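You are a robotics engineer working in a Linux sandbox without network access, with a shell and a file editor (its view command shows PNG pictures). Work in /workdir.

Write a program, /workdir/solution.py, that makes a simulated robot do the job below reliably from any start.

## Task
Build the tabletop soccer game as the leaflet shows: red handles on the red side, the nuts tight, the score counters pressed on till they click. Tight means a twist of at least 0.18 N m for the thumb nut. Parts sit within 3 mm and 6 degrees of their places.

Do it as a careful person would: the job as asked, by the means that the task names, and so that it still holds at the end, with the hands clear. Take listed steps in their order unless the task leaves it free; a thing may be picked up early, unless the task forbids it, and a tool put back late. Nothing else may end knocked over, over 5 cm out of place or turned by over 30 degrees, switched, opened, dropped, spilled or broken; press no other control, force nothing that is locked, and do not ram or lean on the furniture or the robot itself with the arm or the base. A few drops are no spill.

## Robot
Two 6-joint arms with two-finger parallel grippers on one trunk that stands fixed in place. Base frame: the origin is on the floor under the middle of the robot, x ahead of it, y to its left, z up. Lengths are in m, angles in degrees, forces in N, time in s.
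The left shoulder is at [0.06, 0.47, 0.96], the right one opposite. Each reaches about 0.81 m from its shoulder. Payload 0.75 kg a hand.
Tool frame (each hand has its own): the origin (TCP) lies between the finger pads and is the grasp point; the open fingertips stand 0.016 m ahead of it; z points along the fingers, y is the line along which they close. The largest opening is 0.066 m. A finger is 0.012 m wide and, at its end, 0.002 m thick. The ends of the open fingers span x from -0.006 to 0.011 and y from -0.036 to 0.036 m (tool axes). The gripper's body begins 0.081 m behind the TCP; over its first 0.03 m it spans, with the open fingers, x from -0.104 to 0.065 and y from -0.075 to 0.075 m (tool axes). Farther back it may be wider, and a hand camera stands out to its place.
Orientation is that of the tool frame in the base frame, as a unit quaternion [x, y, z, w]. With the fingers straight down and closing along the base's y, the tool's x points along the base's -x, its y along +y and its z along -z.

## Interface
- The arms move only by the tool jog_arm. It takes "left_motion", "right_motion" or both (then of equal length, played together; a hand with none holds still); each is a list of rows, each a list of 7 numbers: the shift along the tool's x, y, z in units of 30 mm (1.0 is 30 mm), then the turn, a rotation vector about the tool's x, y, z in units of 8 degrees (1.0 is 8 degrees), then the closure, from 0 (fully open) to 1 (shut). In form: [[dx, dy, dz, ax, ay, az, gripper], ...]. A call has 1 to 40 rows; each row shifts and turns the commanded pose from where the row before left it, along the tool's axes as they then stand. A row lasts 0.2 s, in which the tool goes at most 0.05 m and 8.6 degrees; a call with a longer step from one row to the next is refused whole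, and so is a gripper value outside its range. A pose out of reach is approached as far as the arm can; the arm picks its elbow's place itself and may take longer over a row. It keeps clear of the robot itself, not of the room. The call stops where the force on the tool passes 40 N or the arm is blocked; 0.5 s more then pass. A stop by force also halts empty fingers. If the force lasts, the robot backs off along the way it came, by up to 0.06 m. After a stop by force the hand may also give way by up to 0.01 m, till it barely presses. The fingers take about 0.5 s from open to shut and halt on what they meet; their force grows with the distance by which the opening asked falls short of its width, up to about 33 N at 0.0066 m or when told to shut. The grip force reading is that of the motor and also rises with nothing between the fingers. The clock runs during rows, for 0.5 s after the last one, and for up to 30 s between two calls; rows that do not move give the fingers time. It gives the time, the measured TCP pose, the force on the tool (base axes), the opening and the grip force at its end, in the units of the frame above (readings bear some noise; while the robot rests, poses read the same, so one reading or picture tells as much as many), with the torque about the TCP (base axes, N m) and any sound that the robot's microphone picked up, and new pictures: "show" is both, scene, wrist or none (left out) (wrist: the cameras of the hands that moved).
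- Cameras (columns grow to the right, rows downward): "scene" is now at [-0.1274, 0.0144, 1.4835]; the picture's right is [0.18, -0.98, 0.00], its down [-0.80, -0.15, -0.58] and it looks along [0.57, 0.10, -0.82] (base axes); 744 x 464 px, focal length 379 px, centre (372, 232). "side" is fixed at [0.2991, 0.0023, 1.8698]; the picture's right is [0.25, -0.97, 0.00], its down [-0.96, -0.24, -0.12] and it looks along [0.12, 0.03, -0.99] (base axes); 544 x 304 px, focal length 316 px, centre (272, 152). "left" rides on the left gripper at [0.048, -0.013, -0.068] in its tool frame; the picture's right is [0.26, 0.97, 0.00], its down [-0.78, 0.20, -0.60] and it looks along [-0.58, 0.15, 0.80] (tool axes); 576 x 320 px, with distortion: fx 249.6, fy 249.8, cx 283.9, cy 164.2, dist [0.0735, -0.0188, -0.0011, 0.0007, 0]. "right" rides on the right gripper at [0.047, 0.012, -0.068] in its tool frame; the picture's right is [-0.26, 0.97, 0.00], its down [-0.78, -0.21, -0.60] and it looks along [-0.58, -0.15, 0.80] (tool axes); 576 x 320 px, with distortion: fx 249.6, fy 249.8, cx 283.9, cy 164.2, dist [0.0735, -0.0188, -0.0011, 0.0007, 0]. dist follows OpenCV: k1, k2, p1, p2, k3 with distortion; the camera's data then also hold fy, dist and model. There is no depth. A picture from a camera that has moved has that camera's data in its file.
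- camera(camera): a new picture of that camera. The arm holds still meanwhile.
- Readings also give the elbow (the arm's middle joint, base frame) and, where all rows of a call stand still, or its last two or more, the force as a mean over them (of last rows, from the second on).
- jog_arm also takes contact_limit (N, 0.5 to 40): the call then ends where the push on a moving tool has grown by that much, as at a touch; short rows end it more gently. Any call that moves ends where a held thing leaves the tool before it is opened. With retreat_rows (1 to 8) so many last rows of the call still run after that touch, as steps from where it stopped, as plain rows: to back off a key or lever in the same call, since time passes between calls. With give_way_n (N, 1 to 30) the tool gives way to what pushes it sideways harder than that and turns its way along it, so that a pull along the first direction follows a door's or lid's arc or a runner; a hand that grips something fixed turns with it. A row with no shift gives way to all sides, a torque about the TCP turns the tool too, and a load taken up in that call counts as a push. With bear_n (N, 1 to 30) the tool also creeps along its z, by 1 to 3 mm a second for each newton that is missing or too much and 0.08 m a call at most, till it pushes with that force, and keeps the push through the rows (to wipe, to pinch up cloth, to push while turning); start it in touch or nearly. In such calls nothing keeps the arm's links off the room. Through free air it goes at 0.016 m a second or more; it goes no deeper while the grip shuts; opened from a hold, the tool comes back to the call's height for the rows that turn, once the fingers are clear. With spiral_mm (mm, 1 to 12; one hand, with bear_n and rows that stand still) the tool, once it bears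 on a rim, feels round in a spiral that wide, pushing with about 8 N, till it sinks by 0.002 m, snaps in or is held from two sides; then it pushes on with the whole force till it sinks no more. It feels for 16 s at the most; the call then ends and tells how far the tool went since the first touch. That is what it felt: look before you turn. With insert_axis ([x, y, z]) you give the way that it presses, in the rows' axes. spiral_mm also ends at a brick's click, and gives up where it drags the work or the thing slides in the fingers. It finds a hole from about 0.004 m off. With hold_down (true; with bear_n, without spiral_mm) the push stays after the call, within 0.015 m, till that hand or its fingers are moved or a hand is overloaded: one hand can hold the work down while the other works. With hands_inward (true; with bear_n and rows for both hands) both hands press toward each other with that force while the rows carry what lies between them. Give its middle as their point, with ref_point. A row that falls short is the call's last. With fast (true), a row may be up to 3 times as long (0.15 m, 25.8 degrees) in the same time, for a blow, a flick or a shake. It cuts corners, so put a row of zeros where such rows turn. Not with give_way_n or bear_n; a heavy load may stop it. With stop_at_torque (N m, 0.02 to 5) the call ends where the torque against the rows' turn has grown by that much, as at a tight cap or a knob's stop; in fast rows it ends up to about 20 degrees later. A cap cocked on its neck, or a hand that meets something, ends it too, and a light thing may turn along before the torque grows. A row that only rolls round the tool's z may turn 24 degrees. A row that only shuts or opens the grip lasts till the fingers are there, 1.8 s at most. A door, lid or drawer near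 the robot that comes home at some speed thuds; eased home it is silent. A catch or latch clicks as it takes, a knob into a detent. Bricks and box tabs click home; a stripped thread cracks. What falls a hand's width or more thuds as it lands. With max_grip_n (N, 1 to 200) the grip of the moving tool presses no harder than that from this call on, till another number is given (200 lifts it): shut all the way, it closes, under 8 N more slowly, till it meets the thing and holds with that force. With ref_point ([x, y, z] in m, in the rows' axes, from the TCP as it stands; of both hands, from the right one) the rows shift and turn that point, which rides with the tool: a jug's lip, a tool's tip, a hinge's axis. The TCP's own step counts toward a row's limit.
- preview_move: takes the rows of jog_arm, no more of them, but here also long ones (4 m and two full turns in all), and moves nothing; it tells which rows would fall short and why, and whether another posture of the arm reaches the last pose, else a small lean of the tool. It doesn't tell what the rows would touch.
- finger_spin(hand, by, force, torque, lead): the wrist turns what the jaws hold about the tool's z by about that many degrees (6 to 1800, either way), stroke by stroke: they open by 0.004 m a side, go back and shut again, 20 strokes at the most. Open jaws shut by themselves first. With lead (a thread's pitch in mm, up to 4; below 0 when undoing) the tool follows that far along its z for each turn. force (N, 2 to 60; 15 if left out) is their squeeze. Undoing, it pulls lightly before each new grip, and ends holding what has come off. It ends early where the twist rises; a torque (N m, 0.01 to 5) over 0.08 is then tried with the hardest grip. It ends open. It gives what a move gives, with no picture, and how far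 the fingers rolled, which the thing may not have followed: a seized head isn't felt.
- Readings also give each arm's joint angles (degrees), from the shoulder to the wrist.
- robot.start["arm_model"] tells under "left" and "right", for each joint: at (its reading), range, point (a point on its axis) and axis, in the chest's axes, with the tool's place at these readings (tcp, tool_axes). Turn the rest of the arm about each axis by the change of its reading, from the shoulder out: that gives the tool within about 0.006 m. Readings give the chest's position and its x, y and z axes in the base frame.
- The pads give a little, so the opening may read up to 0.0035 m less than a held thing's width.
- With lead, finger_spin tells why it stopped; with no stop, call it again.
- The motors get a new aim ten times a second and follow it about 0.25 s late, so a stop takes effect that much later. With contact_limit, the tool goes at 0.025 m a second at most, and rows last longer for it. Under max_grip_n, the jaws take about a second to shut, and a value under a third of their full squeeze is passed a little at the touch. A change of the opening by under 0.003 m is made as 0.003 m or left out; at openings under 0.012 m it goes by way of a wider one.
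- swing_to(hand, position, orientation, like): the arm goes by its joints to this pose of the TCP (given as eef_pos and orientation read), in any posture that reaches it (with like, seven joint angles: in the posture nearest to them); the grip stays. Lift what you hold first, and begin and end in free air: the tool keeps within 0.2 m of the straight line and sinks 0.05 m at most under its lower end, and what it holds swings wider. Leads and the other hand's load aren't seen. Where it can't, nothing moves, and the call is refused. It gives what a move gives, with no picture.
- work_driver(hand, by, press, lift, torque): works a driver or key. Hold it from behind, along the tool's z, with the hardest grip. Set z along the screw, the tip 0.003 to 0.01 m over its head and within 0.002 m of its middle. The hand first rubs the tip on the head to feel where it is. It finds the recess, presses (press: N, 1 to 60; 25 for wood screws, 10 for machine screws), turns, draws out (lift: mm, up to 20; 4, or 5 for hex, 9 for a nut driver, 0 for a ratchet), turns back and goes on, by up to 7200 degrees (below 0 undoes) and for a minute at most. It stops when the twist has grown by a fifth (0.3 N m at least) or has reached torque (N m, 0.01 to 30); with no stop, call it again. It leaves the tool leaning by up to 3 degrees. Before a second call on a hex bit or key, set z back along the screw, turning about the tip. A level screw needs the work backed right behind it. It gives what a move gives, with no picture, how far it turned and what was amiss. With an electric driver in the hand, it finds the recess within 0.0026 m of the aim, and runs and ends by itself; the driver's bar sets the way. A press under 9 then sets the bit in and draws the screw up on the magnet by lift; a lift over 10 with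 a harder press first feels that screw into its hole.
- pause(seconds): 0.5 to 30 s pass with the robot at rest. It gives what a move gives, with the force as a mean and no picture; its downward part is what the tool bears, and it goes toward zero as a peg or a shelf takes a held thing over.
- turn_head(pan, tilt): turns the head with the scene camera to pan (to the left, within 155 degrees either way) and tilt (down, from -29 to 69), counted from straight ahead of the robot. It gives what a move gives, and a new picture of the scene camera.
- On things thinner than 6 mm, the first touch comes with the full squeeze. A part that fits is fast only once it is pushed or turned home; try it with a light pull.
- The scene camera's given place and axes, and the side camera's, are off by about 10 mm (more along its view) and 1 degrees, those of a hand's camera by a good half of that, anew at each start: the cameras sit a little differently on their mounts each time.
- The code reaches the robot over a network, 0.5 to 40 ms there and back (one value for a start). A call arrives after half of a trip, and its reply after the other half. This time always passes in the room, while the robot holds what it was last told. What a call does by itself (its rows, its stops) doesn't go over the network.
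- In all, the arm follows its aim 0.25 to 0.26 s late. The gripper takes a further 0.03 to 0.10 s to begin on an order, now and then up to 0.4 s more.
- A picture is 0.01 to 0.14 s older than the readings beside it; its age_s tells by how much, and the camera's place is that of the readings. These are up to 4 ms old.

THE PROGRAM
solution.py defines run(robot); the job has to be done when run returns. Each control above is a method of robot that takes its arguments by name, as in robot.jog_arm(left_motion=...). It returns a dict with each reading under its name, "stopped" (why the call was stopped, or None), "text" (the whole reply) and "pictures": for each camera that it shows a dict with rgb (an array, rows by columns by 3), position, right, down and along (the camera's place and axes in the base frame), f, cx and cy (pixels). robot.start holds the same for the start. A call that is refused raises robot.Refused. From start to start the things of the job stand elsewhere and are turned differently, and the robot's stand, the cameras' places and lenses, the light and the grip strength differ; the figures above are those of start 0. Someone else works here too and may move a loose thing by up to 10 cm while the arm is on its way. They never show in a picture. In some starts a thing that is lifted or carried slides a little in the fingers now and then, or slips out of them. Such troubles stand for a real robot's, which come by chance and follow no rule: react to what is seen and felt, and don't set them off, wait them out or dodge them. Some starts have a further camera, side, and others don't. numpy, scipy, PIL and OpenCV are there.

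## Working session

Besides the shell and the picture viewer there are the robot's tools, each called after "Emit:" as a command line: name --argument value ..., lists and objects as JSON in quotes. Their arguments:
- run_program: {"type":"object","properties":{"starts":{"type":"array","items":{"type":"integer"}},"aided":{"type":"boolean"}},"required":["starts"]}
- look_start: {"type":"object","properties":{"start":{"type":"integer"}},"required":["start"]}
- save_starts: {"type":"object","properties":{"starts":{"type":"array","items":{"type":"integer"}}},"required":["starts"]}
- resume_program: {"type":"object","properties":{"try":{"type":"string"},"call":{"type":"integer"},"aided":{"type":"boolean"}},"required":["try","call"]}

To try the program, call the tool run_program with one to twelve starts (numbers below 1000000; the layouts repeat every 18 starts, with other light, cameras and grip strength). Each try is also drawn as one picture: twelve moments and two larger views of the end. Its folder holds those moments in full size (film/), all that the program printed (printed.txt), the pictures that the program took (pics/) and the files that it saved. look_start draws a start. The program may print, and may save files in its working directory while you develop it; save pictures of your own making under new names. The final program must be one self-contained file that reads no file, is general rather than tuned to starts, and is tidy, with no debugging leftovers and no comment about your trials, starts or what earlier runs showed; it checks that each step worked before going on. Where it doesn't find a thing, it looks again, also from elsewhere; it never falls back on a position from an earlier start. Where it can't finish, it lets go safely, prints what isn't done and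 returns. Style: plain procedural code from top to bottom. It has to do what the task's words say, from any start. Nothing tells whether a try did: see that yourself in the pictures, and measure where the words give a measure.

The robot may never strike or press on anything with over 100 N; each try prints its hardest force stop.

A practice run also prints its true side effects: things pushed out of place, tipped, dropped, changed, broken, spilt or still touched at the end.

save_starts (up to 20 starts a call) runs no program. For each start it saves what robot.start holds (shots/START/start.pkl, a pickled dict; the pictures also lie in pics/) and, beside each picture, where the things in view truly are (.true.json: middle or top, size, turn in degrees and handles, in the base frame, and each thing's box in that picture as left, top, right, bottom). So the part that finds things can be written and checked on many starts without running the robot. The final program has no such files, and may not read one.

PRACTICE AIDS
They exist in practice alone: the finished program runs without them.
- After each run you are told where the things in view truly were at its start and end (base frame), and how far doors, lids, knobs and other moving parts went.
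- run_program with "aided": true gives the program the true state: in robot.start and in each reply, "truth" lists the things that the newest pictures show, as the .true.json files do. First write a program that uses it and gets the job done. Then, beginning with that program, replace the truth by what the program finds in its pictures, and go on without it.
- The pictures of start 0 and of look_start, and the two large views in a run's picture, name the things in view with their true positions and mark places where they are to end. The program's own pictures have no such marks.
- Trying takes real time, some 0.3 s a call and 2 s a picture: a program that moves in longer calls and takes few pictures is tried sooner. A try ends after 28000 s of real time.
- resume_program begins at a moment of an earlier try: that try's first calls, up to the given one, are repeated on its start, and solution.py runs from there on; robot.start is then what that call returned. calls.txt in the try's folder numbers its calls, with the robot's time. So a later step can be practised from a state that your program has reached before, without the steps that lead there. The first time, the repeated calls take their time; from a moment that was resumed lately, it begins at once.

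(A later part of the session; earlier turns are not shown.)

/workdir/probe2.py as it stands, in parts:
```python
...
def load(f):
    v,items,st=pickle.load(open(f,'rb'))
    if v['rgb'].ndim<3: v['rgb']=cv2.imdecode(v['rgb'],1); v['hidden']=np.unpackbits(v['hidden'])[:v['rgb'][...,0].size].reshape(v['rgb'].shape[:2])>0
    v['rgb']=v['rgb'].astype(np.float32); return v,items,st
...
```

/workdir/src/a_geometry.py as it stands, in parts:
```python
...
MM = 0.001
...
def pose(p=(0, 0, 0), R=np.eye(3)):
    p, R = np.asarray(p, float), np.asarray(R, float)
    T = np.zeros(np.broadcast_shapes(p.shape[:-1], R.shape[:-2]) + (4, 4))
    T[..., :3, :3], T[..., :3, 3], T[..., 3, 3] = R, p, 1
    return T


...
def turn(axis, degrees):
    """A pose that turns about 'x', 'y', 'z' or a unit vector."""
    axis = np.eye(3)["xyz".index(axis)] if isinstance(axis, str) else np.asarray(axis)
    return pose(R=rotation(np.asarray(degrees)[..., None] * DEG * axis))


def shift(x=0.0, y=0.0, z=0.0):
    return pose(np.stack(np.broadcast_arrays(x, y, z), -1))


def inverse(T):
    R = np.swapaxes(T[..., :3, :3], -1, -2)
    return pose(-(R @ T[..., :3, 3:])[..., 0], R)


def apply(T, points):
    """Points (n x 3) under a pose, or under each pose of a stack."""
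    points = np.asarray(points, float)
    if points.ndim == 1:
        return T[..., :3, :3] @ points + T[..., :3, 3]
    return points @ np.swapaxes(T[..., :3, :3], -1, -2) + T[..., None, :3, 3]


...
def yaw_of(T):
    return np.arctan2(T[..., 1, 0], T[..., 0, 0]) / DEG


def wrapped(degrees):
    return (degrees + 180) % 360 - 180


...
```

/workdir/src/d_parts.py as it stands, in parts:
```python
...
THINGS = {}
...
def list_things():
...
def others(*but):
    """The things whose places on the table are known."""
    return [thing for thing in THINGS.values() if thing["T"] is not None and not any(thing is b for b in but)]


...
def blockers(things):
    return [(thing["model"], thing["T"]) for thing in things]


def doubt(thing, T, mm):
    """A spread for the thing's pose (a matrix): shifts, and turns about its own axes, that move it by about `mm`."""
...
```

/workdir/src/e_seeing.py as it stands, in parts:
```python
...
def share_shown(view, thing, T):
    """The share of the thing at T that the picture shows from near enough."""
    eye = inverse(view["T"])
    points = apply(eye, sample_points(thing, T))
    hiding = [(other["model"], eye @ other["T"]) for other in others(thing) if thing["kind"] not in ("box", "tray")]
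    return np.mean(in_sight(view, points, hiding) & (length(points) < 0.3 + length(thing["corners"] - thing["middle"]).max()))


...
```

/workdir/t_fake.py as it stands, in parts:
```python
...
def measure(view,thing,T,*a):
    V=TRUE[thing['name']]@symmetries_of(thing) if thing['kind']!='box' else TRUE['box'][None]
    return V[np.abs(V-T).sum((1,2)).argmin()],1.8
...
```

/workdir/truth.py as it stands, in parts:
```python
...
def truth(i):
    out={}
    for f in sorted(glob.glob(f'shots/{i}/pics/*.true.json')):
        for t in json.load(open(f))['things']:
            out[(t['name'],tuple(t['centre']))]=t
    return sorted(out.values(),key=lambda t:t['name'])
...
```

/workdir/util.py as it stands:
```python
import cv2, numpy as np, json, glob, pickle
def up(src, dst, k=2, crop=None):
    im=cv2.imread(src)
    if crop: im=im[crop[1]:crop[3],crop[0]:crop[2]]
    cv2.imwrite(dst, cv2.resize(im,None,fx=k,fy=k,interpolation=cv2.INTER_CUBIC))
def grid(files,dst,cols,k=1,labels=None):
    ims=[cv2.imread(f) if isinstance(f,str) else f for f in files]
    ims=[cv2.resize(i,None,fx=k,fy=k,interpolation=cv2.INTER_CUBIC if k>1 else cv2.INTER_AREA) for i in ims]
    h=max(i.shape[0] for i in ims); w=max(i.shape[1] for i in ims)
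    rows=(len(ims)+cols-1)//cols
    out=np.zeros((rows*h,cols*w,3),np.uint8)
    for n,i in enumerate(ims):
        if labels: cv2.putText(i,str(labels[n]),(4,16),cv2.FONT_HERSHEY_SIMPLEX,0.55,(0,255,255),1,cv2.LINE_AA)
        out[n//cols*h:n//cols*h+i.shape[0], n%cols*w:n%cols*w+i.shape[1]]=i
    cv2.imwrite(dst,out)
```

View /workdir/v/v.png

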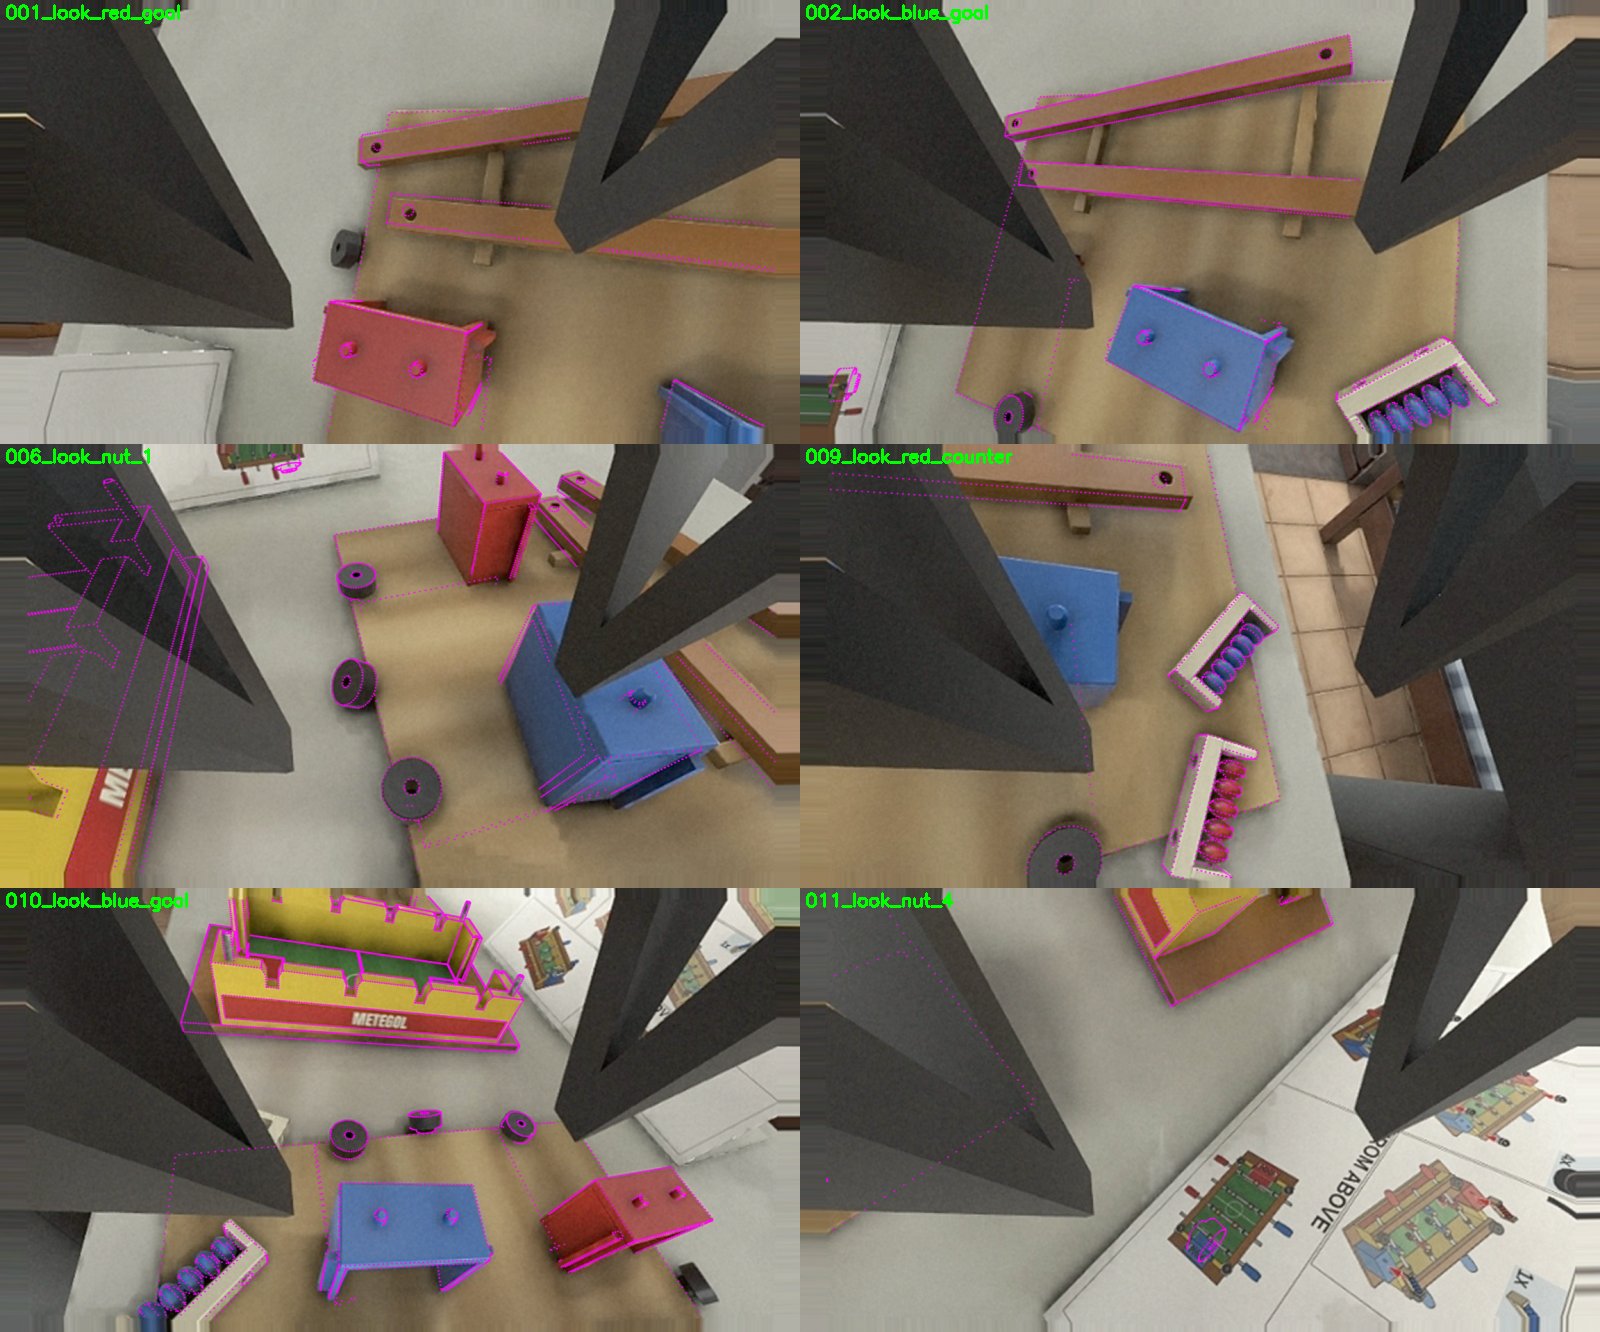

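```bash
cd /workdir && cat dev.py | head -40; sed -n 1,94p src/d_parts.py; ls shots/3 shots/3/pics; cat truth.py
```

```text
import glob,pickle,sys,time,os
from util import up,grid
for _f in sorted(glob.glob('/workdir/src/*.py')): exec(compile(open(_f).read(),_f,'exec'))
exec(open('/workdir/probe2.py').read())
if 'TABLE' not in globals(): TABLE=.74
def loadrun(run):
    L=pickle.load(open(glob.glob(f'/workdir/runs/{run:03d}_*/log.pkl')[0],'rb'))
    return L,lambda i:view_of(L[i][4]['pictures'][L[i][1]])
def draw(v,items,k=3,flip=True,crop=None,gamma=1,blockers=()):
    im=cv2.resize((255*(v['rgb'][:,:,::-1]/255)**gamma).astype(np.uint8),None,fx=k,fy=k,interpolation=cv2.INTER_CUBIC)
    eye=inverse(v['T']); allp=[]
    for m,T in items:
        p,n,_,_=outline(v,m,eye@T,[(a,eye@b) for a,b in blockers],4000)
        if not len(p): continue
        uv=project(v,apply(eye@T,p)); allp.append(uv)
        for p in (uv+.5)*k-.5: cv2.circle(im,tuple(int(x*16) for x in p),10,(255,0,255),-1,cv2.LINE_AA,4)
    if crop=='auto':
        uv=np.vstack(allp); a=np.maximum(uv.min(0)-15,0).astype(int); b=(uv.max(0)+15).astype(int)
        im=im[int(a[1]*k):int(b[1]*k),int(a[0]*k):int(b[0]*k)]; crop=None
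    if flip: im=im[::-1,::-1].copy()
    if crop: im=im[int(crop[1]*k):int(crop[3]*k),int(crop[0]*k):int(crop[2]*k)].copy()
    return im.copy()
def fitto(im,w,h):
    s=min(w/im.shape[1],h/im.shape[0]); return cv2.resize(im,None,fx=s,fy=s,interpolation=cv2.INTER_AREA if s<1 else cv2.INTER_CUBIC)
def readpose(r,h): return pose(r[h+'_eef_pos'],Rotation.from_quat(r[h+'_orientation']).as_matrix())
def jointsof(r,h): return np.array(r[h+'_joint angles'])[[0,1,3,4,5,6]]*([1]*6 if h=='right' else [-1,1,1,-1,1,-1])
def wedge(w,s,back=-55):
    k=(16-back)/36
    return np.array([[-5,0,16],[5,0,16],[-5,1.53,16],[5,1.53,16]]+[[x,y,back] for x in (-5-12.4*k,5+7.5*k) for y in (3.45*k,1.53+15.77*k)])*[1,s,1]+[0,s*w*500,0]
def hidefingers(v,G,w,grow=5):
    m=np.zeros(v['hidden'].shape,np.uint8)
    for s in (1,-1):
        cv2.fillConvexPoly(m,cv2.convexHull(project(v,apply(inverse(G),wedge(w,s)*MM)).round().astype(np.int32)),1)
    v['hidden']=v['hidden']|(cv2.dilate(m,np.ones((grow,grow)))>0)
def world(i):
    s,t=pickle.load(open('/workdir/cache/w%d.pkl'%i,'rb')); list_things(); STATE.clear(); STATE.update(s)
    for n in t: THINGS[n]['T']=t[n]
    a=pickle.load(open('/workdir/runs/012_start0/ck_cal.pkl','rb'))[0]
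    for h in HANDS: ARMS[h]=a[h]
def topview(k=1):


# ---------------------------------------------------------------- the parts of the game (mm)

def bead(radius, half_length, axis, at):
    return lathe([(half_length * np.sin(a), radius * np.cos(a)) for a in np.array([-70, -25, 25, 70]) * DEG], axis, at, 10)


def box_solid():
    """+x is the blue end and +y the blue side."""
    pieces = [("brown", block(-167, 167, -87, 87, 0, 10)), ("green", block(-125, 125, -75, 75, 9, 10.05)),
              ("other", block(-0.8, 0.8, -75, 75, 9, 10.1))]
    for s, colour in ((1, "blue"), (-1, "red")):
        pieces += [("other", block(s * 87.5, s * 125, -35, 35, 9, 10.1)), (colour, block(s * 89, s * 123.5, -33.5, 33.5, 9, 10.15)),
                   (colour, block(-133, 133, s * 76, s * 87.1, 18, 40.5)), ("yellow", block(-137, 137, s * 75, s * 87, 10, 52))]
        cuts = [-137, -95, -32, 32, 95, 137]
        for k in range(5):
            left, right = k > 0, k < 4
            a, b = cuts[k] + 4.6 * left, cuts[k + 1] - 4.6 * right
            side = [(a, 51), (a, 62), (a + 3 * left, 68), (b - 3 * right, 68), (b, 62), (b, 51)]
            pieces.append(("yellow", prism(side, 1, s * 75, s * 87)))
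        for t in (1, -1):
            pieces += [("yellow", block(s * a, s * b, t * c, t * d, 10, 68))
                       for a, b, c, d in ((125, 137, 41, 76), (125, 128.6, 36, 42), (133.4, 137, 36, 42))]
            pieces.append(("other", lathe([(67, 2.9), (87.6, 2.9), (89, 2.1)], at=(s * 125, t * 81, 0), sides=12)))
    return solid(pieces)


def goal_solid(colour):
    """Open toward -x, with a tongue on each side and two pegs on its roof."""
    pieces = [(colour, block(0, 38, -35, 35, 58, 64)), (colour, block(35, 38, -35, 35, 0, 63)),
              ("other", block(34.8, 37, -31, 31, 0.05, 58))]
    for s in (1, -1):
        pieces += [(colour, block(0, 38, s * 31, s * 35, 0, 63)), (colour, block(4, 8, s * 34, s * 40, 0, 58)),
                   (colour, lathe([(63, 3), (70.5, 3), (71, 2.5)], at=(19, s * 17, 0), sides=12))]
    return solid(pieces, rounding=1)


def rod_solid(colour, players):
    """The shaft lies along y, with the handle at -y."""
    pieces = [("black", lathe([(-109, 4), (111, 4)], 1, sides=12)),
              (colour, lathe([(-108, 9.6), (-142, 10.3), (-151, 8.8), (-154, 5.8)], 1, sides=12))]
    pieces += [("black", lathe([(y - 4, 7), (y + 4, 7)], 1, sides=12)) for y in (-55, 55)]
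    for y in players:
        pieces += [("other", bead(6, 6, 2, (0, y, 14))), (colour, block(-5.5, 5.5, y - 8, y + 8, -10, 9)),
                   ("other", block(-5.3, 5.3, y - 7.9, y + 7.9, -21, -9)), (colour, block(-2.7, 2.7, y - 4.5, y + 4.5, -34, -20)),
                   ("black", block(-4, 4, y - 6.5, y + 6.5, -42, -33))]
    return solid(pieces)


def rail_solid():
    return solid([("brown", block(-139, 139, -10, 10, 0, 12))]
                 + [("other", lathe([(-0.05, 3.9), (12.05, 3.9)], at=(x, 0, 0), sides=12)) for x in (-125, 125)], rounding=0.8)


def nut_solid():
    return solid([("black", lathe([(4, 13.4), (15, 13.4)])), ("black", lathe([(0, 8), (5, 8)], sides=12)),
                  ("other", lathe([(-0.05, 3.4), (15.05, 3.4)], sides=12))], rounding=0.8)


def counter_solid(colour):
    pieces = [("cream", block(-8, 8, -30, 30, 0, 9))] + [(colour, bead(7.3, 4.2, 1, (0, k * 9.2, 20))) for k in range(-2, 3)]
    for s in (1, -1):
        pieces += [("cream", block(-8, 8, s * 26, s * 30, 8, 28)), ("other", lathe([(-0.05, 3.6), (9.05, 3.6)], at=(0, s * 17, 0), sides=10))]
    return solid(pieces)


def board_solid():
    return solid([("tan", block(-130, 130, -165, 165, 0, 8))] + [("tan", block(25, 125, y - 5, y + 5, 7, 16)) for y in (-75, 75)], 4)


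def rack_solid():
    return solid([("tan", block(-115, 115, -150, 150, 0, 8))] + [("tan", block(-108, 108, y - 5, y + 5, 7, 64)) for y in (-71, 89)], 4)


def finger_section(z, width):
    """The corners of one finger's cross-section at this place along the tool, with the fingers `width` apart."""
    k = (16 - z) / 36
    return np.array([[x, width / MM / 2 + y, z] for x in (-2.5 - 12.4 * k, 7.5 + 7.5 * k) for y in (3.45 * k, min(1.5 + 15.8 * k, 42))])


def finger_pieces(width, back):
    return [("black", np.vstack([finger_section(16, width), finger_section(back, width)]) * [1, s, 1]) for s in (1, -1)]


def resting(model, turns):
    """The poses in which the solid, turned in these ways, lies on the plane z = 0."""
    return [shift(z=-apply(R, np.vstack(model["corners"]))[:, 2].min()) @ R for R in turns]


THINGS = {}


def add_thing(name, kind, model, colour, anchor, grain, rests):
shots/3:
pics
start.pkl

shots/3/pics:
000_left.json
000_left.png
000_left.true.json
000_right.json
000_right.png
000_right.true.json
000_scene.json
000_scene.png
000_scene.true.json
000_side.json
000_side.png
000_side.true.json
import json,glob
def truth(i):
    out={}
    for f in sorted(glob.glob(f'shots/{i}/pics/*.true.json')):
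        for t in json.load(open(f))['things']:
            out[(t['name'],tuple(t['centre']))]=t
    return sorted(out.values(),key=lambda t:t['name'])
if __name__=='__main__':
    import collections
    by=collections.defaultdict(list)
    for i in range(18):
        for t in truth(i):
            by[t['name']].append((i,t))
    for n,l in by.items():
        print(n,l[0][1]['size'], set(k for i,t in l for k in t)-{'name','centre','size','yaw','tilt','foot_top_z','box'})
        print('  '+' | '.join(f"{i}: {t['centre'][0]*1000:.0f},{t['centre'][1]*1000:.0f},{t['centre'][2]*1000:.0f} y{t['yaw']:.0f} t{t['tilt']}" for i,t in l))
```

```bash
cd /workdir && cat > t_twin.py <<'E'
from dev import *
from truth import truth
list_things()
print('nut tilts',sorted(t['tilt'] for i in range(18) for t in truth(i) if 'nut' in t['name']))
for run in sorted(glob.glob('runs/038_start*')):
    s=int(run.split('start')[1]); tr={t['name']:t for t in truth(s)}
    for f in sorted(glob.glob(run+'/view_0[01]*look*.pkl'))[:8]:
        v,items,st=load(f)
        for n,t in st.items(): THINGS[n].update(t)
        for n,T in items:
            th=THINGS[n]
            if th['kind'] not in('goal','nut') or share_shown(v,th,T)<.6 or not st[n]['checked']: continue
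            if th['kind']=='goal':
                a=pose(th['anchor']); tw=T@a@turn('z',180)@inverse(a)
                wrong=abs(wrapped(yaw_of(T)-tr[n]['yaw']-180))>90
            else:
                a=shift(z=9.5*MM); tw=T@a@turn('x',180)@inverse(a); wrong=T[2,2]<0
            r=[measure(v,th,X,doubt(th,X,2),blockers(others(th)),(1,2)) for X in ((tw,T) if wrong else (T,tw))]
            print(s,os.path.basename(f)[5:8],n,'WRONG' if wrong else '     ','right %.2f wrong %.2f'%(r[0][1],r[1][1]),'z %.1f %.1f'%tuple(1000*apply(x[0],th['corners'])[:,2].min() for x in r), 'tilt %d'%np.degrees(np.arccos(r[0][0][2,2])))
E
python t_twin.py 2>&1 | tail -150
```

```text
nut tilts [0, 0, 0, 0, 0, 0, 0, 0, 0, 0, 0, 0, 0, 0, 0, 0, 0, 0, 0, 0, 0, 0, 0, 0, 0, 0, 0, 0, 0, 0, 0, 0, 0, 0, 0, 0, 0, 0, 0, 0, 0, 0, 0, 0, 0, 0, 0, 0, 0, 0, 0, 0, 0, 0, 0, 0, 0, 0, 0, 14, 15, 37, 38, 39, 42, 42, 43, 43, 43, 46, 48, 49]
10 001 red goal       right 1.48 wrong 1.22 z 749.2 749.0 tilt 0
10 002 blue goal       right 1.61 wrong 1.38 z 748.9 748.5 tilt 0
10 002 nut 3       right 1.62 wrong 1.35 z 747.5 751.3 tilt 2
10 006 blue goal       right 1.72 wrong 1.50 z 748.8 748.8 tilt 0
10 006 nut 1       right 1.68 wrong 1.40 z 740.4 740.8 tilt 43
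10 007 nut 2       right 1.58 wrong 1.29 z 747.0 750.9 tilt 1
10 007 nut 3       right 1.58 wrong 1.31 z 746.9 751.1 tilt 2
10 008 nut 3       right 1.65 wrong 1.77 z 749.6 752.6 tilt 0
13 001 red goal       right 1.74 wrong 0.98 z 749.7 749.7 tilt 0
13 001 nut 4       right 1.52 wrong 1.10 z 739.4 738.8 tilt 46
13 002 red goal       right 1.75 wrong 0.95 z 750.1 749.9 tilt 0
13 002 blue goal       right 1.45 wrong 1.50 z 749.1 750.5 tilt 1
13 002 nut 2       right 1.63 wrong 1.34 z 750.9 754.6 tilt 2
13 002 nut 3       right 1.65 wrong 1.39 z 749.1 753.0 tilt 2
13 006 red goal       right 1.76 wrong 0.98 z 750.0 748.5 tilt 0
13 006 blue goal       right 1.48 wrong 1.22 z 750.7 749.7 tilt 0
13 006 nut 3       right 1.71 wrong 1.41 z 750.0 753.8 tilt 2
13 007 blue goal       right 1.56 wrong 1.32 z 749.1 748.6 tilt 0
13 007 nut 1       right 1.58 wrong 1.32 z 747.9 751.7 tilt 1
15 001 red goal       right 1.46 wrong 1.28 z 748.5 748.8 tilt 0
15 002 red goal       right 1.70 wrong 1.53 z 747.1 747.1 tilt 0
15 002 blue goal       right 1.78 wrong 1.24 z 748.4 748.1 tilt 0
15 002 nut 4       right 1.63 wrong 1.35 z 748.4 751.9 tilt 0
15 005 blue goal       right 1.79 wrong 1.09 z 749.1 742.0 tilt 0
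15 005 nut 2       right 1.66 wrong 1.39 z 746.1 749.6 tilt 1
15 006 blue goal       right 1.75 wrong 1.14 z 748.6 744.9 tilt 0
15 006 nut 4       right 1.59 wrong 1.33 z 747.9 751.8 tilt 0
15 007 blue goal       right 1.76 wrong 1.38 z 748.5 742.4 tilt 1
15 007 nut 1       right 1.55 wrong 1.44 z 748.8 752.3 tilt 3
15 007 nut 2       right 1.63 wrong 1.46 z 748.0 752.7 tilt 1
15 008 nut 3       right 1.54 wrong 1.29 z 748.3 752.0 tilt 2
15 008 nut 4       right 1.54 wrong 1.40 z 747.3 751.1 tilt 5
17 001 blue goal       right 1.55 wrong 1.31 z 746.8 745.8 tilt 3
17 002 red goal       right 1.57 wrong 1.19 z 750.4 749.4 tilt 1
17 002 blue goal       right 1.41 wrong 1.19 z 749.0 747.7 tilt 0
17 002 nut 2       right 1.64 wrong 1.25 z 741.7 745.9 tilt 1
17 007 red goal       right 1.77 wrong 1.05 z 748.3 748.5 tilt 0
17 007 nut 1       right 1.69 wrong 1.33 z 746.8 750.7 tilt 2
17 007 nut 3       right 1.56 wrong 1.20 z 741.4 741.4 tilt 43
3 001 red goal WRONG right 1.57 wrong 1.52 z 747.1 743.9 tilt 0
3 002 blue goal WRONG right 1.50 wrong 1.55 z 746.1 743.0 tilt 2
3 006 red goal       right 1.65 wrong 1.33 z 747.4 746.9 tilt 0
3 006 blue goal WRONG right 1.66 wrong 1.14 z 748.1 745.0 tilt 0
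3 006 nut 1 WRONG right 1.66 wrong 1.66 z 747.0 750.2 tilt 10
3 006 nut 2       right 1.73 wrong 1.46 z 746.9 750.9 tilt 1
3 006 nut 3       right 1.62 wrong 1.40 z 739.0 739.6 tilt 43
3 008 nut 2       right 1.57 wrong 1.33 z 748.3 751.5 tilt 1
4 001 red goal       right 1.64 wrong 1.52 z 747.5 747.5 tilt 0
4 002 red goal       right 1.16 wrong 1.01 z 747.5 747.1 tilt 0
4 002 blue goal       right 1.64 wrong 1.50 z 747.7 747.4 tilt 1
4 002 nut 2       right 1.50 wrong 1.23 z 746.2 750.2 tilt 1
4 006 blue goal       right 1.65 wrong 1.43 z 748.0 746.9 tilt 0
4 006 nut 1       right 1.71 wrong 1.39 z 746.6 750.5 tilt 1
4 006 nut 3       right 1.64 wrong 1.36 z 747.6 751.3 tilt 0
4 007 nut 1       right 0.49 wrong 0.47 z 744.2 749.7 tilt 14
4 007 nut 2       right 1.60 wrong 1.37 z 746.2 746.8 tilt 3
4 007 nut 3       right 1.61 wrong 1.62 z 750.9 753.9 tilt 3
4 007 nut 4       right 1.50 wrong 1.24 z 747.6 752.0 tilt 2
6 001 red goal       right 1.68 wrong 1.53 z 751.0 751.1 tilt 0
6 001 nut 4       right 1.43 wrong 1.17 z 741.4 741.4 tilt 42
6 002 blue goal       right 1.43 wrong 1.28 z 750.3 750.5 tilt 0
6 007 red goal       right 1.59 wrong 1.37 z 750.3 751.1 tilt 3
6 007 nut 1       right 1.44 wrong 1.12 z 742.2 746.0 tilt 3
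6 007 nut 3       right 1.64 wrong 1.39 z 751.6 754.4 tilt 3
6 007 nut 4       right 1.48 wrong 1.15 z 741.3 741.2 tilt 42
6 008 red goal       right 1.63 wrong 1.44 z 751.7 750.6 tilt 0
6 008 nut 1       right 1.60 wrong 1.39 z 748.7 752.1 tilt 0
6 008 nut 2       right 1.58 wrong 1.54 z 744.3 742.7 tilt 7
6 008 nut 3       right 1.60 wrong 1.31 z 750.6 754.4 tilt 2
7 001 red goal       right 1.63 wrong 1.52 z 740.7 740.9 tilt 5
7 002 red goal       right 1.71 wrong 1.57 z 739.1 739.6 tilt 8
7 002 blue goal       right 1.71 wrong 1.14 z 747.5 746.6 tilt 0
7 002 nut 1       right 1.46 wrong 1.25 z 750.1 752.9 tilt 3
7 002 nut 3       right 1.73 wrong 1.47 z 747.2 751.0 tilt 1
7 002 nut 4       right 1.74 wrong 1.47 z 746.1 749.3 tilt 3
7 006 nut 2       right 1.65 wrong 1.32 z 747.1 751.0 tilt 1
7 006 nut 4       right 1.69 wrong 1.44 z 747.2 750.9 tilt 0
7 007 blue goal       right 1.70 wrong 1.73 z 747.1 747.0 tilt 0
7 007 nut 1       right 1.72 wrong 1.43 z 749.2 753.3 tilt 1
7 007 nut 2       right 1.67 wrong 1.37 z 746.9 750.5 tilt 2
7 007 nut 4       right 1.71 wrong 1.43 z 748.0 751.5 tilt 1
7 008 nut 1       right 1.56 wrong 1.33 z 749.1 753.0 tilt 1
7 008 nut 2       right 1.78 wrong 1.69 z 748.2 751.1 tilt 2
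```

```bash
cd /workdir && cat ed.py && sed -n 1,176p src/h_planning.py
```

```text
def sub(path, old, new):
    path='/workdir/src/'+path+'.py'
    s=open(path).read(); assert s.count(old)==1, (path, old[:60], s.count(old))
    open(path,'w').write(s.replace(old,new))
def between(path, first, last, new):
    path='/workdir/src/'+path+'.py'
    s=open(path).read(); assert s.count(first)==1,(first,s.count(first)); a=s.index(first); b=s.index(last,a+1) if last else len(s)
    open(path,'w').write(s[:a]+new+s[b:])


# ---------------------------------------------------------------- ways to hold the parts, and where they belong

X, Y, Z = np.eye(3)
HOP_COST = 2.5
KEY_POINTS = dict(goal=[(6, 35, 58), (6, -35, 58), (35, 0, 60)], rod=[(0, 81, 0), (0, -81, 0), (0, 0, -5)], rail=[(125, 0, 6), (-125, 0, 6)],
                  nut=[(0, 0, 4), (0, 0, 15)], counter=[(0, 17, 5), (0, -17, 5), (0, 0, 20)])


def fan(centre, closing, approach, leans, width, depth, extra=0.0, fitting=np.inf, rolls=(0, 180)):
    """Grasps that close through `centre`, leaning about that line, with the tips `depth` mm past it.
    Each is the tool's pose, the width, a cost, and a further cost for fitting the part with it."""
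    frame = pose(np.array(centre) * MM, np.c_[np.cross(closing, approach), closing, approach])
    tools = frame @ turn("y", np.array(leans))[:, None] @ turn("z", np.array(rolls)) @ shift(-2.5 * MM, 0, (depth - 16) * MM)
    return [(G, width * MM, extra, fitting) for G in tools.reshape(-1, 4, 4)]


def nut_grasp(lean):
    """The nut lies on the wrist's axis, and the fingertips' low corner stays over the rail."""
    return shift(z=(9.5 + 7.5 * np.sin(np.abs(lean) * DEG)) * MM) @ pointing(0, lean) @ shift(z=-11 * MM)


def grasps_of(thing):
    kind, some, every = thing["kind"], range(-50, 51, 10), range(0, 360, 10)
    if kind == "goal":
        grasps = fan((19, 0, 60), X, -Z, some, 38, 9, fitting=0) + fan((19, 0, 68), Y, -Z, range(-30, 31, 10), 40, 1, 1)
        for s in (1, -1):
            grasps += fan((19, s * 33, 45), X, -s * Y, some, 38, 7, 0.5) + fan((19, s * 33, 12), X, Z, some, 38, 5, 1)
            grasps += fan((6, s * 35.5, 25), Y, X, some, 9, 6, 2.5)
    elif kind == "rod":
        middle = 0 if "striker" in thing["name"] else -29
        grasps = [g for R in turn("y", np.arange(-105, 106, 15))[:, :3, :3] for lean in range(-30, 31, 10)
                  for g in fan((0, middle - lean / 5, 0), R @ X, R @ -Z, [lean], 8, 4, fitting=0)]
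    elif kind == "rail":
        grasps = [g for x in (0, 25, 50, 75) for g in fan((x, 0, 6), Y, -Z, some, 20, 3, (x / 100) ** 2)]
        grasps += fan((0, 3, 6), Z, -Y, some, 12, 3) + fan((125, 0, 6), Y, -Z, (15, 20, 25, 30), 20, 3.5, fitting=0, rolls=[180])
    elif kind == "nut":
        grasps = fan((0, 0, 9.5), Y, -Z, every, 27, 5) + fan((0, 0, 9.5), Y, -Z, every, 27, 1.5, 0.7)
        grasps += [(nut_grasp(lean), 27 * MM, 0, (lean / 15) ** 2) for lean in range(-25, 26, 5)]
    else:
        grasps = fan((0, 0, 12), Y, -Z, every, 60, 3.5, 0.7) + fan((0, 0, 7), X, -Z, some, 16, 4, fitting=0)
    return [np.array(column) for column in zip(*grasps)]


def symmetries_of(thing):
    """The poses that leave the part looking the same."""
    turns = turn("z", np.arange(0, 360, dict(nut=15, rail=180, counter=180).get(thing["kind"], 360)))
    return np.vstack([turns, turns @ shift(z=12 * MM) @ turn("x", 180)]) if thing["kind"] == "rail" else turns


def seats_of(thing):
    """Where the leaflet puts such a part, in the box's frame."""
    kind, red = thing["kind"], thing["name"].startswith("red")
    if kind == "rail":
        return [shift(0, y, 68 * MM) for y in STUDS[:2, 1]]
    if kind == "nut":
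        return [shift(x, y, 80 * MM) for x, y, _ in STUDS]
    if kind == "rod":
        return [turn("z", 0 if red else 180) @ shift((32 if "striker" in thing["name"] else -95) * MM, 0, 56 * MM)]
    goal = turn("z", 180 if red else 0) @ shift(125 * MM, 0, 10 * MM)
    return [goal if kind == "goal" else goal @ shift(19 * MM, 0, 64 * MM)]


def free_seats(thing):
    taken = [other["seat"] for other in THINGS.values() if other["fitted"] and other["kind"] == thing["kind"]]
    return [seat for seat in seats_of(thing) if not any(np.allclose(seat, other) for other in taken)]


def seating(thing):
    """The free seat that the part is nearest to, and how far (mm) the part is from it: across, and above."""
    points, options = np.array(KEY_POINTS[thing["kind"]]) * MM, []
    for seat in free_seats(thing):
        for miss in (apply(thing["T"], points) - apply(THINGS["box"]["T"] @ seat @ symmetries_of(thing), points)) / MM:
            options.append((length(miss).max(), seat, length(miss[:, :2]).max(), miss[np.abs(miss[:, 2]).argmax(), 2]))
    return min(options, key=lambda option: option[0])[1:]


# ---------------------------------------------------------------- choosing a hand, a grasp and a place to set down

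def awkwardness(hand, tools, width, maps):
    """For each tool pose the arm's strain, the hand's lean and the nearness of things; infinite where it can't be had."""
    steep, cant = -tools[:, 2, 2], np.abs(tools[:, 2, 1])
    cost = np.full(len(tools), np.inf)
    k = (steep > 0.4) & (cant < 0.75)
    cost[k] = strain(hand, tools[k]) + 2 * (1 - steep[k]) + (cant[k] / 0.45) ** 2 + letdown_cost(tools[k])
    k = np.isfinite(cost)
    cost[k] += np.interp(gap(maps[2], tools[k], BODY_POINTS), [-0.005, 0.003, 0.015], [100, 2, 0])
    k = cost < 20
    fingers = fingers_at(min(width + 0.008, OPEN))
    cost[k] += np.interp(gap(maps[0], tools[k], fingers), [-0.012, -0.003, 0.001], [12, 4, 0])
    cost[k] += ramp(gap(maps[1], tools[k], fingers), 0, -0.003)
    return np.where(cost < 20, cost, np.inf)


def grasp_costs(hand, thing, poses, maps):
    """For each pose of the part and each grasp: the cost, and the part's equivalent pose at which it is least."""
    grasps, widths, _, _ = grasps_of(thing)
    variants = poses[:, None] @ symmetries_of(thing)
    cost = np.zeros(variants.shape[:2] + widths.shape)
    for width in np.unique(widths):
        for first in range(0, len(poses), 10):
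            tools = variants[first:first + 10, :, None] @ grasps[widths == width]
            cost[first:first + 10, :, widths == width] = awkwardness(hand, tools.reshape(-1, 4, 4), width, maps).reshape(tools.shape[:3])
    return cost.min(1), cost.argmin(1), variants


def rest_places(thing, maps):
    """Level spots with room for the part: the poses to let go at, the poses it then comes to rest in, and their costs."""
    kind, box, level = thing["kind"], THINGS["box"]["T"], np.eye(4)
    turns = dict(goal=[level, turn("x", 86), turn("x", -86)], rod=[turn("y", 90), turn("y", -90)], rail=[level],
                 nut=[level, turn("y", 90)], counter=[level, turn("y", 90)])[kind]
    spots = apply(box, np.mgrid[-20:21, -20:21, :1].reshape(3, -1).T * 0.027) * [1, 1, 0]
    spots = spots[(np.abs(spots[:, 0] - STATE["front"] - 0.19) < 0.16) & (np.abs(spots[:, 1] - box[1, 3]) < 0.4)]
    lowest = -widened(-heights_of(others(thing)), 2)
    yaws = turn("z", yaw_of(box) + np.arange(0, 30 if kind == "nut" else 360, 30))
    places = []
    for rank, rest in enumerate(resting(thing["model"], turns)):
        rest = shift(*-apply(rest, thing["middle"])[:2]) @ rest
        size = np.abs(apply(rest, thing["corners"])).max(0) * [1, 1, 0]
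        footprint = np.mgrid[-1:1:(size[0] // 0.006 + 2) * 1j, -1:1:(size[1] // 0.006 + 2) * 1j, :1].reshape(3, -1).T * size
        frames = (pose(spots)[:, None] @ yaws).reshape(-1, 4, 4)
        top = -gap(maps[1], frames, footprint)
        good = top - lowest[cells_of(apply(frames, 0.4 * footprint))].min(1) < 2 * MM
        good &= apply(frames, footprint)[..., 0].min(1) > STATE["front"] + 0.01
        good &= (top < TABLE + 11 * MM) | ((np.abs(top - TABLE - 80 * MM) < MM) & (kind in ("nut", "counter")) & (rank == 0))
        frames, top = frames[good], top[good]
        cost = 0.5 * (top - lowest[cells_of(apply(frames, footprint))].min(1) > 3 * MM) + 0.5 * (rank > 0)
        appeal = np.abs(frames[:, 1, 3]) + frames[:, 0, 3] - 2 * top + np.random.default_rng(len(STATE["letdowns"])).exponential(0.15, len(top))
        for k in np.argsort(appeal)[:(25 if kind == "nut" else 90) // (1 + (rank > 0))]:
            T = raised(frames[k], top[k]) @ rest
            places.append((T, T, cost[k]))
            if kind == "rail":
                places.append((raised(T, 9 * MM) @ turn("x", 45), T, cost[k] + 1))
    return places


def seat_places(thing, maps):
    """The free seats, as places. A rod may also go in with its players raised, at the cost of turning it down afterwards."""
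    places = [(THINGS["box"]["T"] @ seat, None, 0.0) for seat in free_seats(thing)]
    for spin in (-90, -60, -30, 30, 60, 90) if thing["kind"] == "rod" else ():
        T = places[0][0] @ turn("y", spin)
        if gap(maps[0], raised(T, 0.03)[None], thing["corners"])[0] > 0:
            places.append((T, None, HOP_COST + abs(spin) / 20))
    return places


def plan_hop(thing, with_rests=(False, True)):
    """The first hop on the easiest way to a free seat: its cost to the end, hand, grasp, and the part's pose before and after;
    also the least cost of taking the part in any way."""
    maps, (grasps, widths, extra, fitting) = obstacles(thing), grasps_of(thing)
    start = raised(thing["T"], np.clip(-gap(heights_of(fixtures()), thing["T"][None], thing["corners"])[0], 0, 2.5 * MM))
    first = {hand: grasp_costs(hand, thing, start[None], maps) for hand in HANDS}
    places = seat_places(thing, maps)
    seats = len(places)
    for resting_too in with_rests:
        if resting_too:
            places += rest_places(thing, maps)
        ends, costs = np.array([end[0] for end in places]), np.array([end[2] for end in places])
        setting = {hand: grasp_costs(hand, thing, ends, maps) for hand in HANDS}
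        for hand in HANDS:
            setting[hand][0][:seats] += fitting
        after = [next((j for j, other in enumerate(places) if other[0] is end[1]), 0) for end in places]
        to_go = np.where(np.arange(len(places)) < seats, costs, np.inf)
        for _ in range(4):
            onward = {hand: setting[hand][0] + to_go[:, None] + extra for hand in HANDS}
            again = np.min([(setting[hand][0] + onward[hand].min(0)).min(1) for hand in HANDS], 0)[after]
            to_go[seats:] = (again + HOP_COST + costs)[seats:]
        total = {hand: first[hand][0][0] + onward[hand] for hand in HANDS}
        hand = min(HANDS, key=lambda hand: total[hand].min())
        k, g = np.unravel_index(total[hand].argmin(), total[hand].shape)
        if total[hand][k, g] < HOP_COST + 0.5:
            break
    (_, spin_before, before), (_, spin_after, later) = first[hand], setting[hand]
    return dict(cost=total[hand][k, g], hand=hand, grasp=grasps[g], width=widths[g], before=before[0, spin_before[0, g]],
                after=later[k, spin_after[k, g]], last=k < seats, taking=min(cost.min() for cost, _, _ in first.values()))
```

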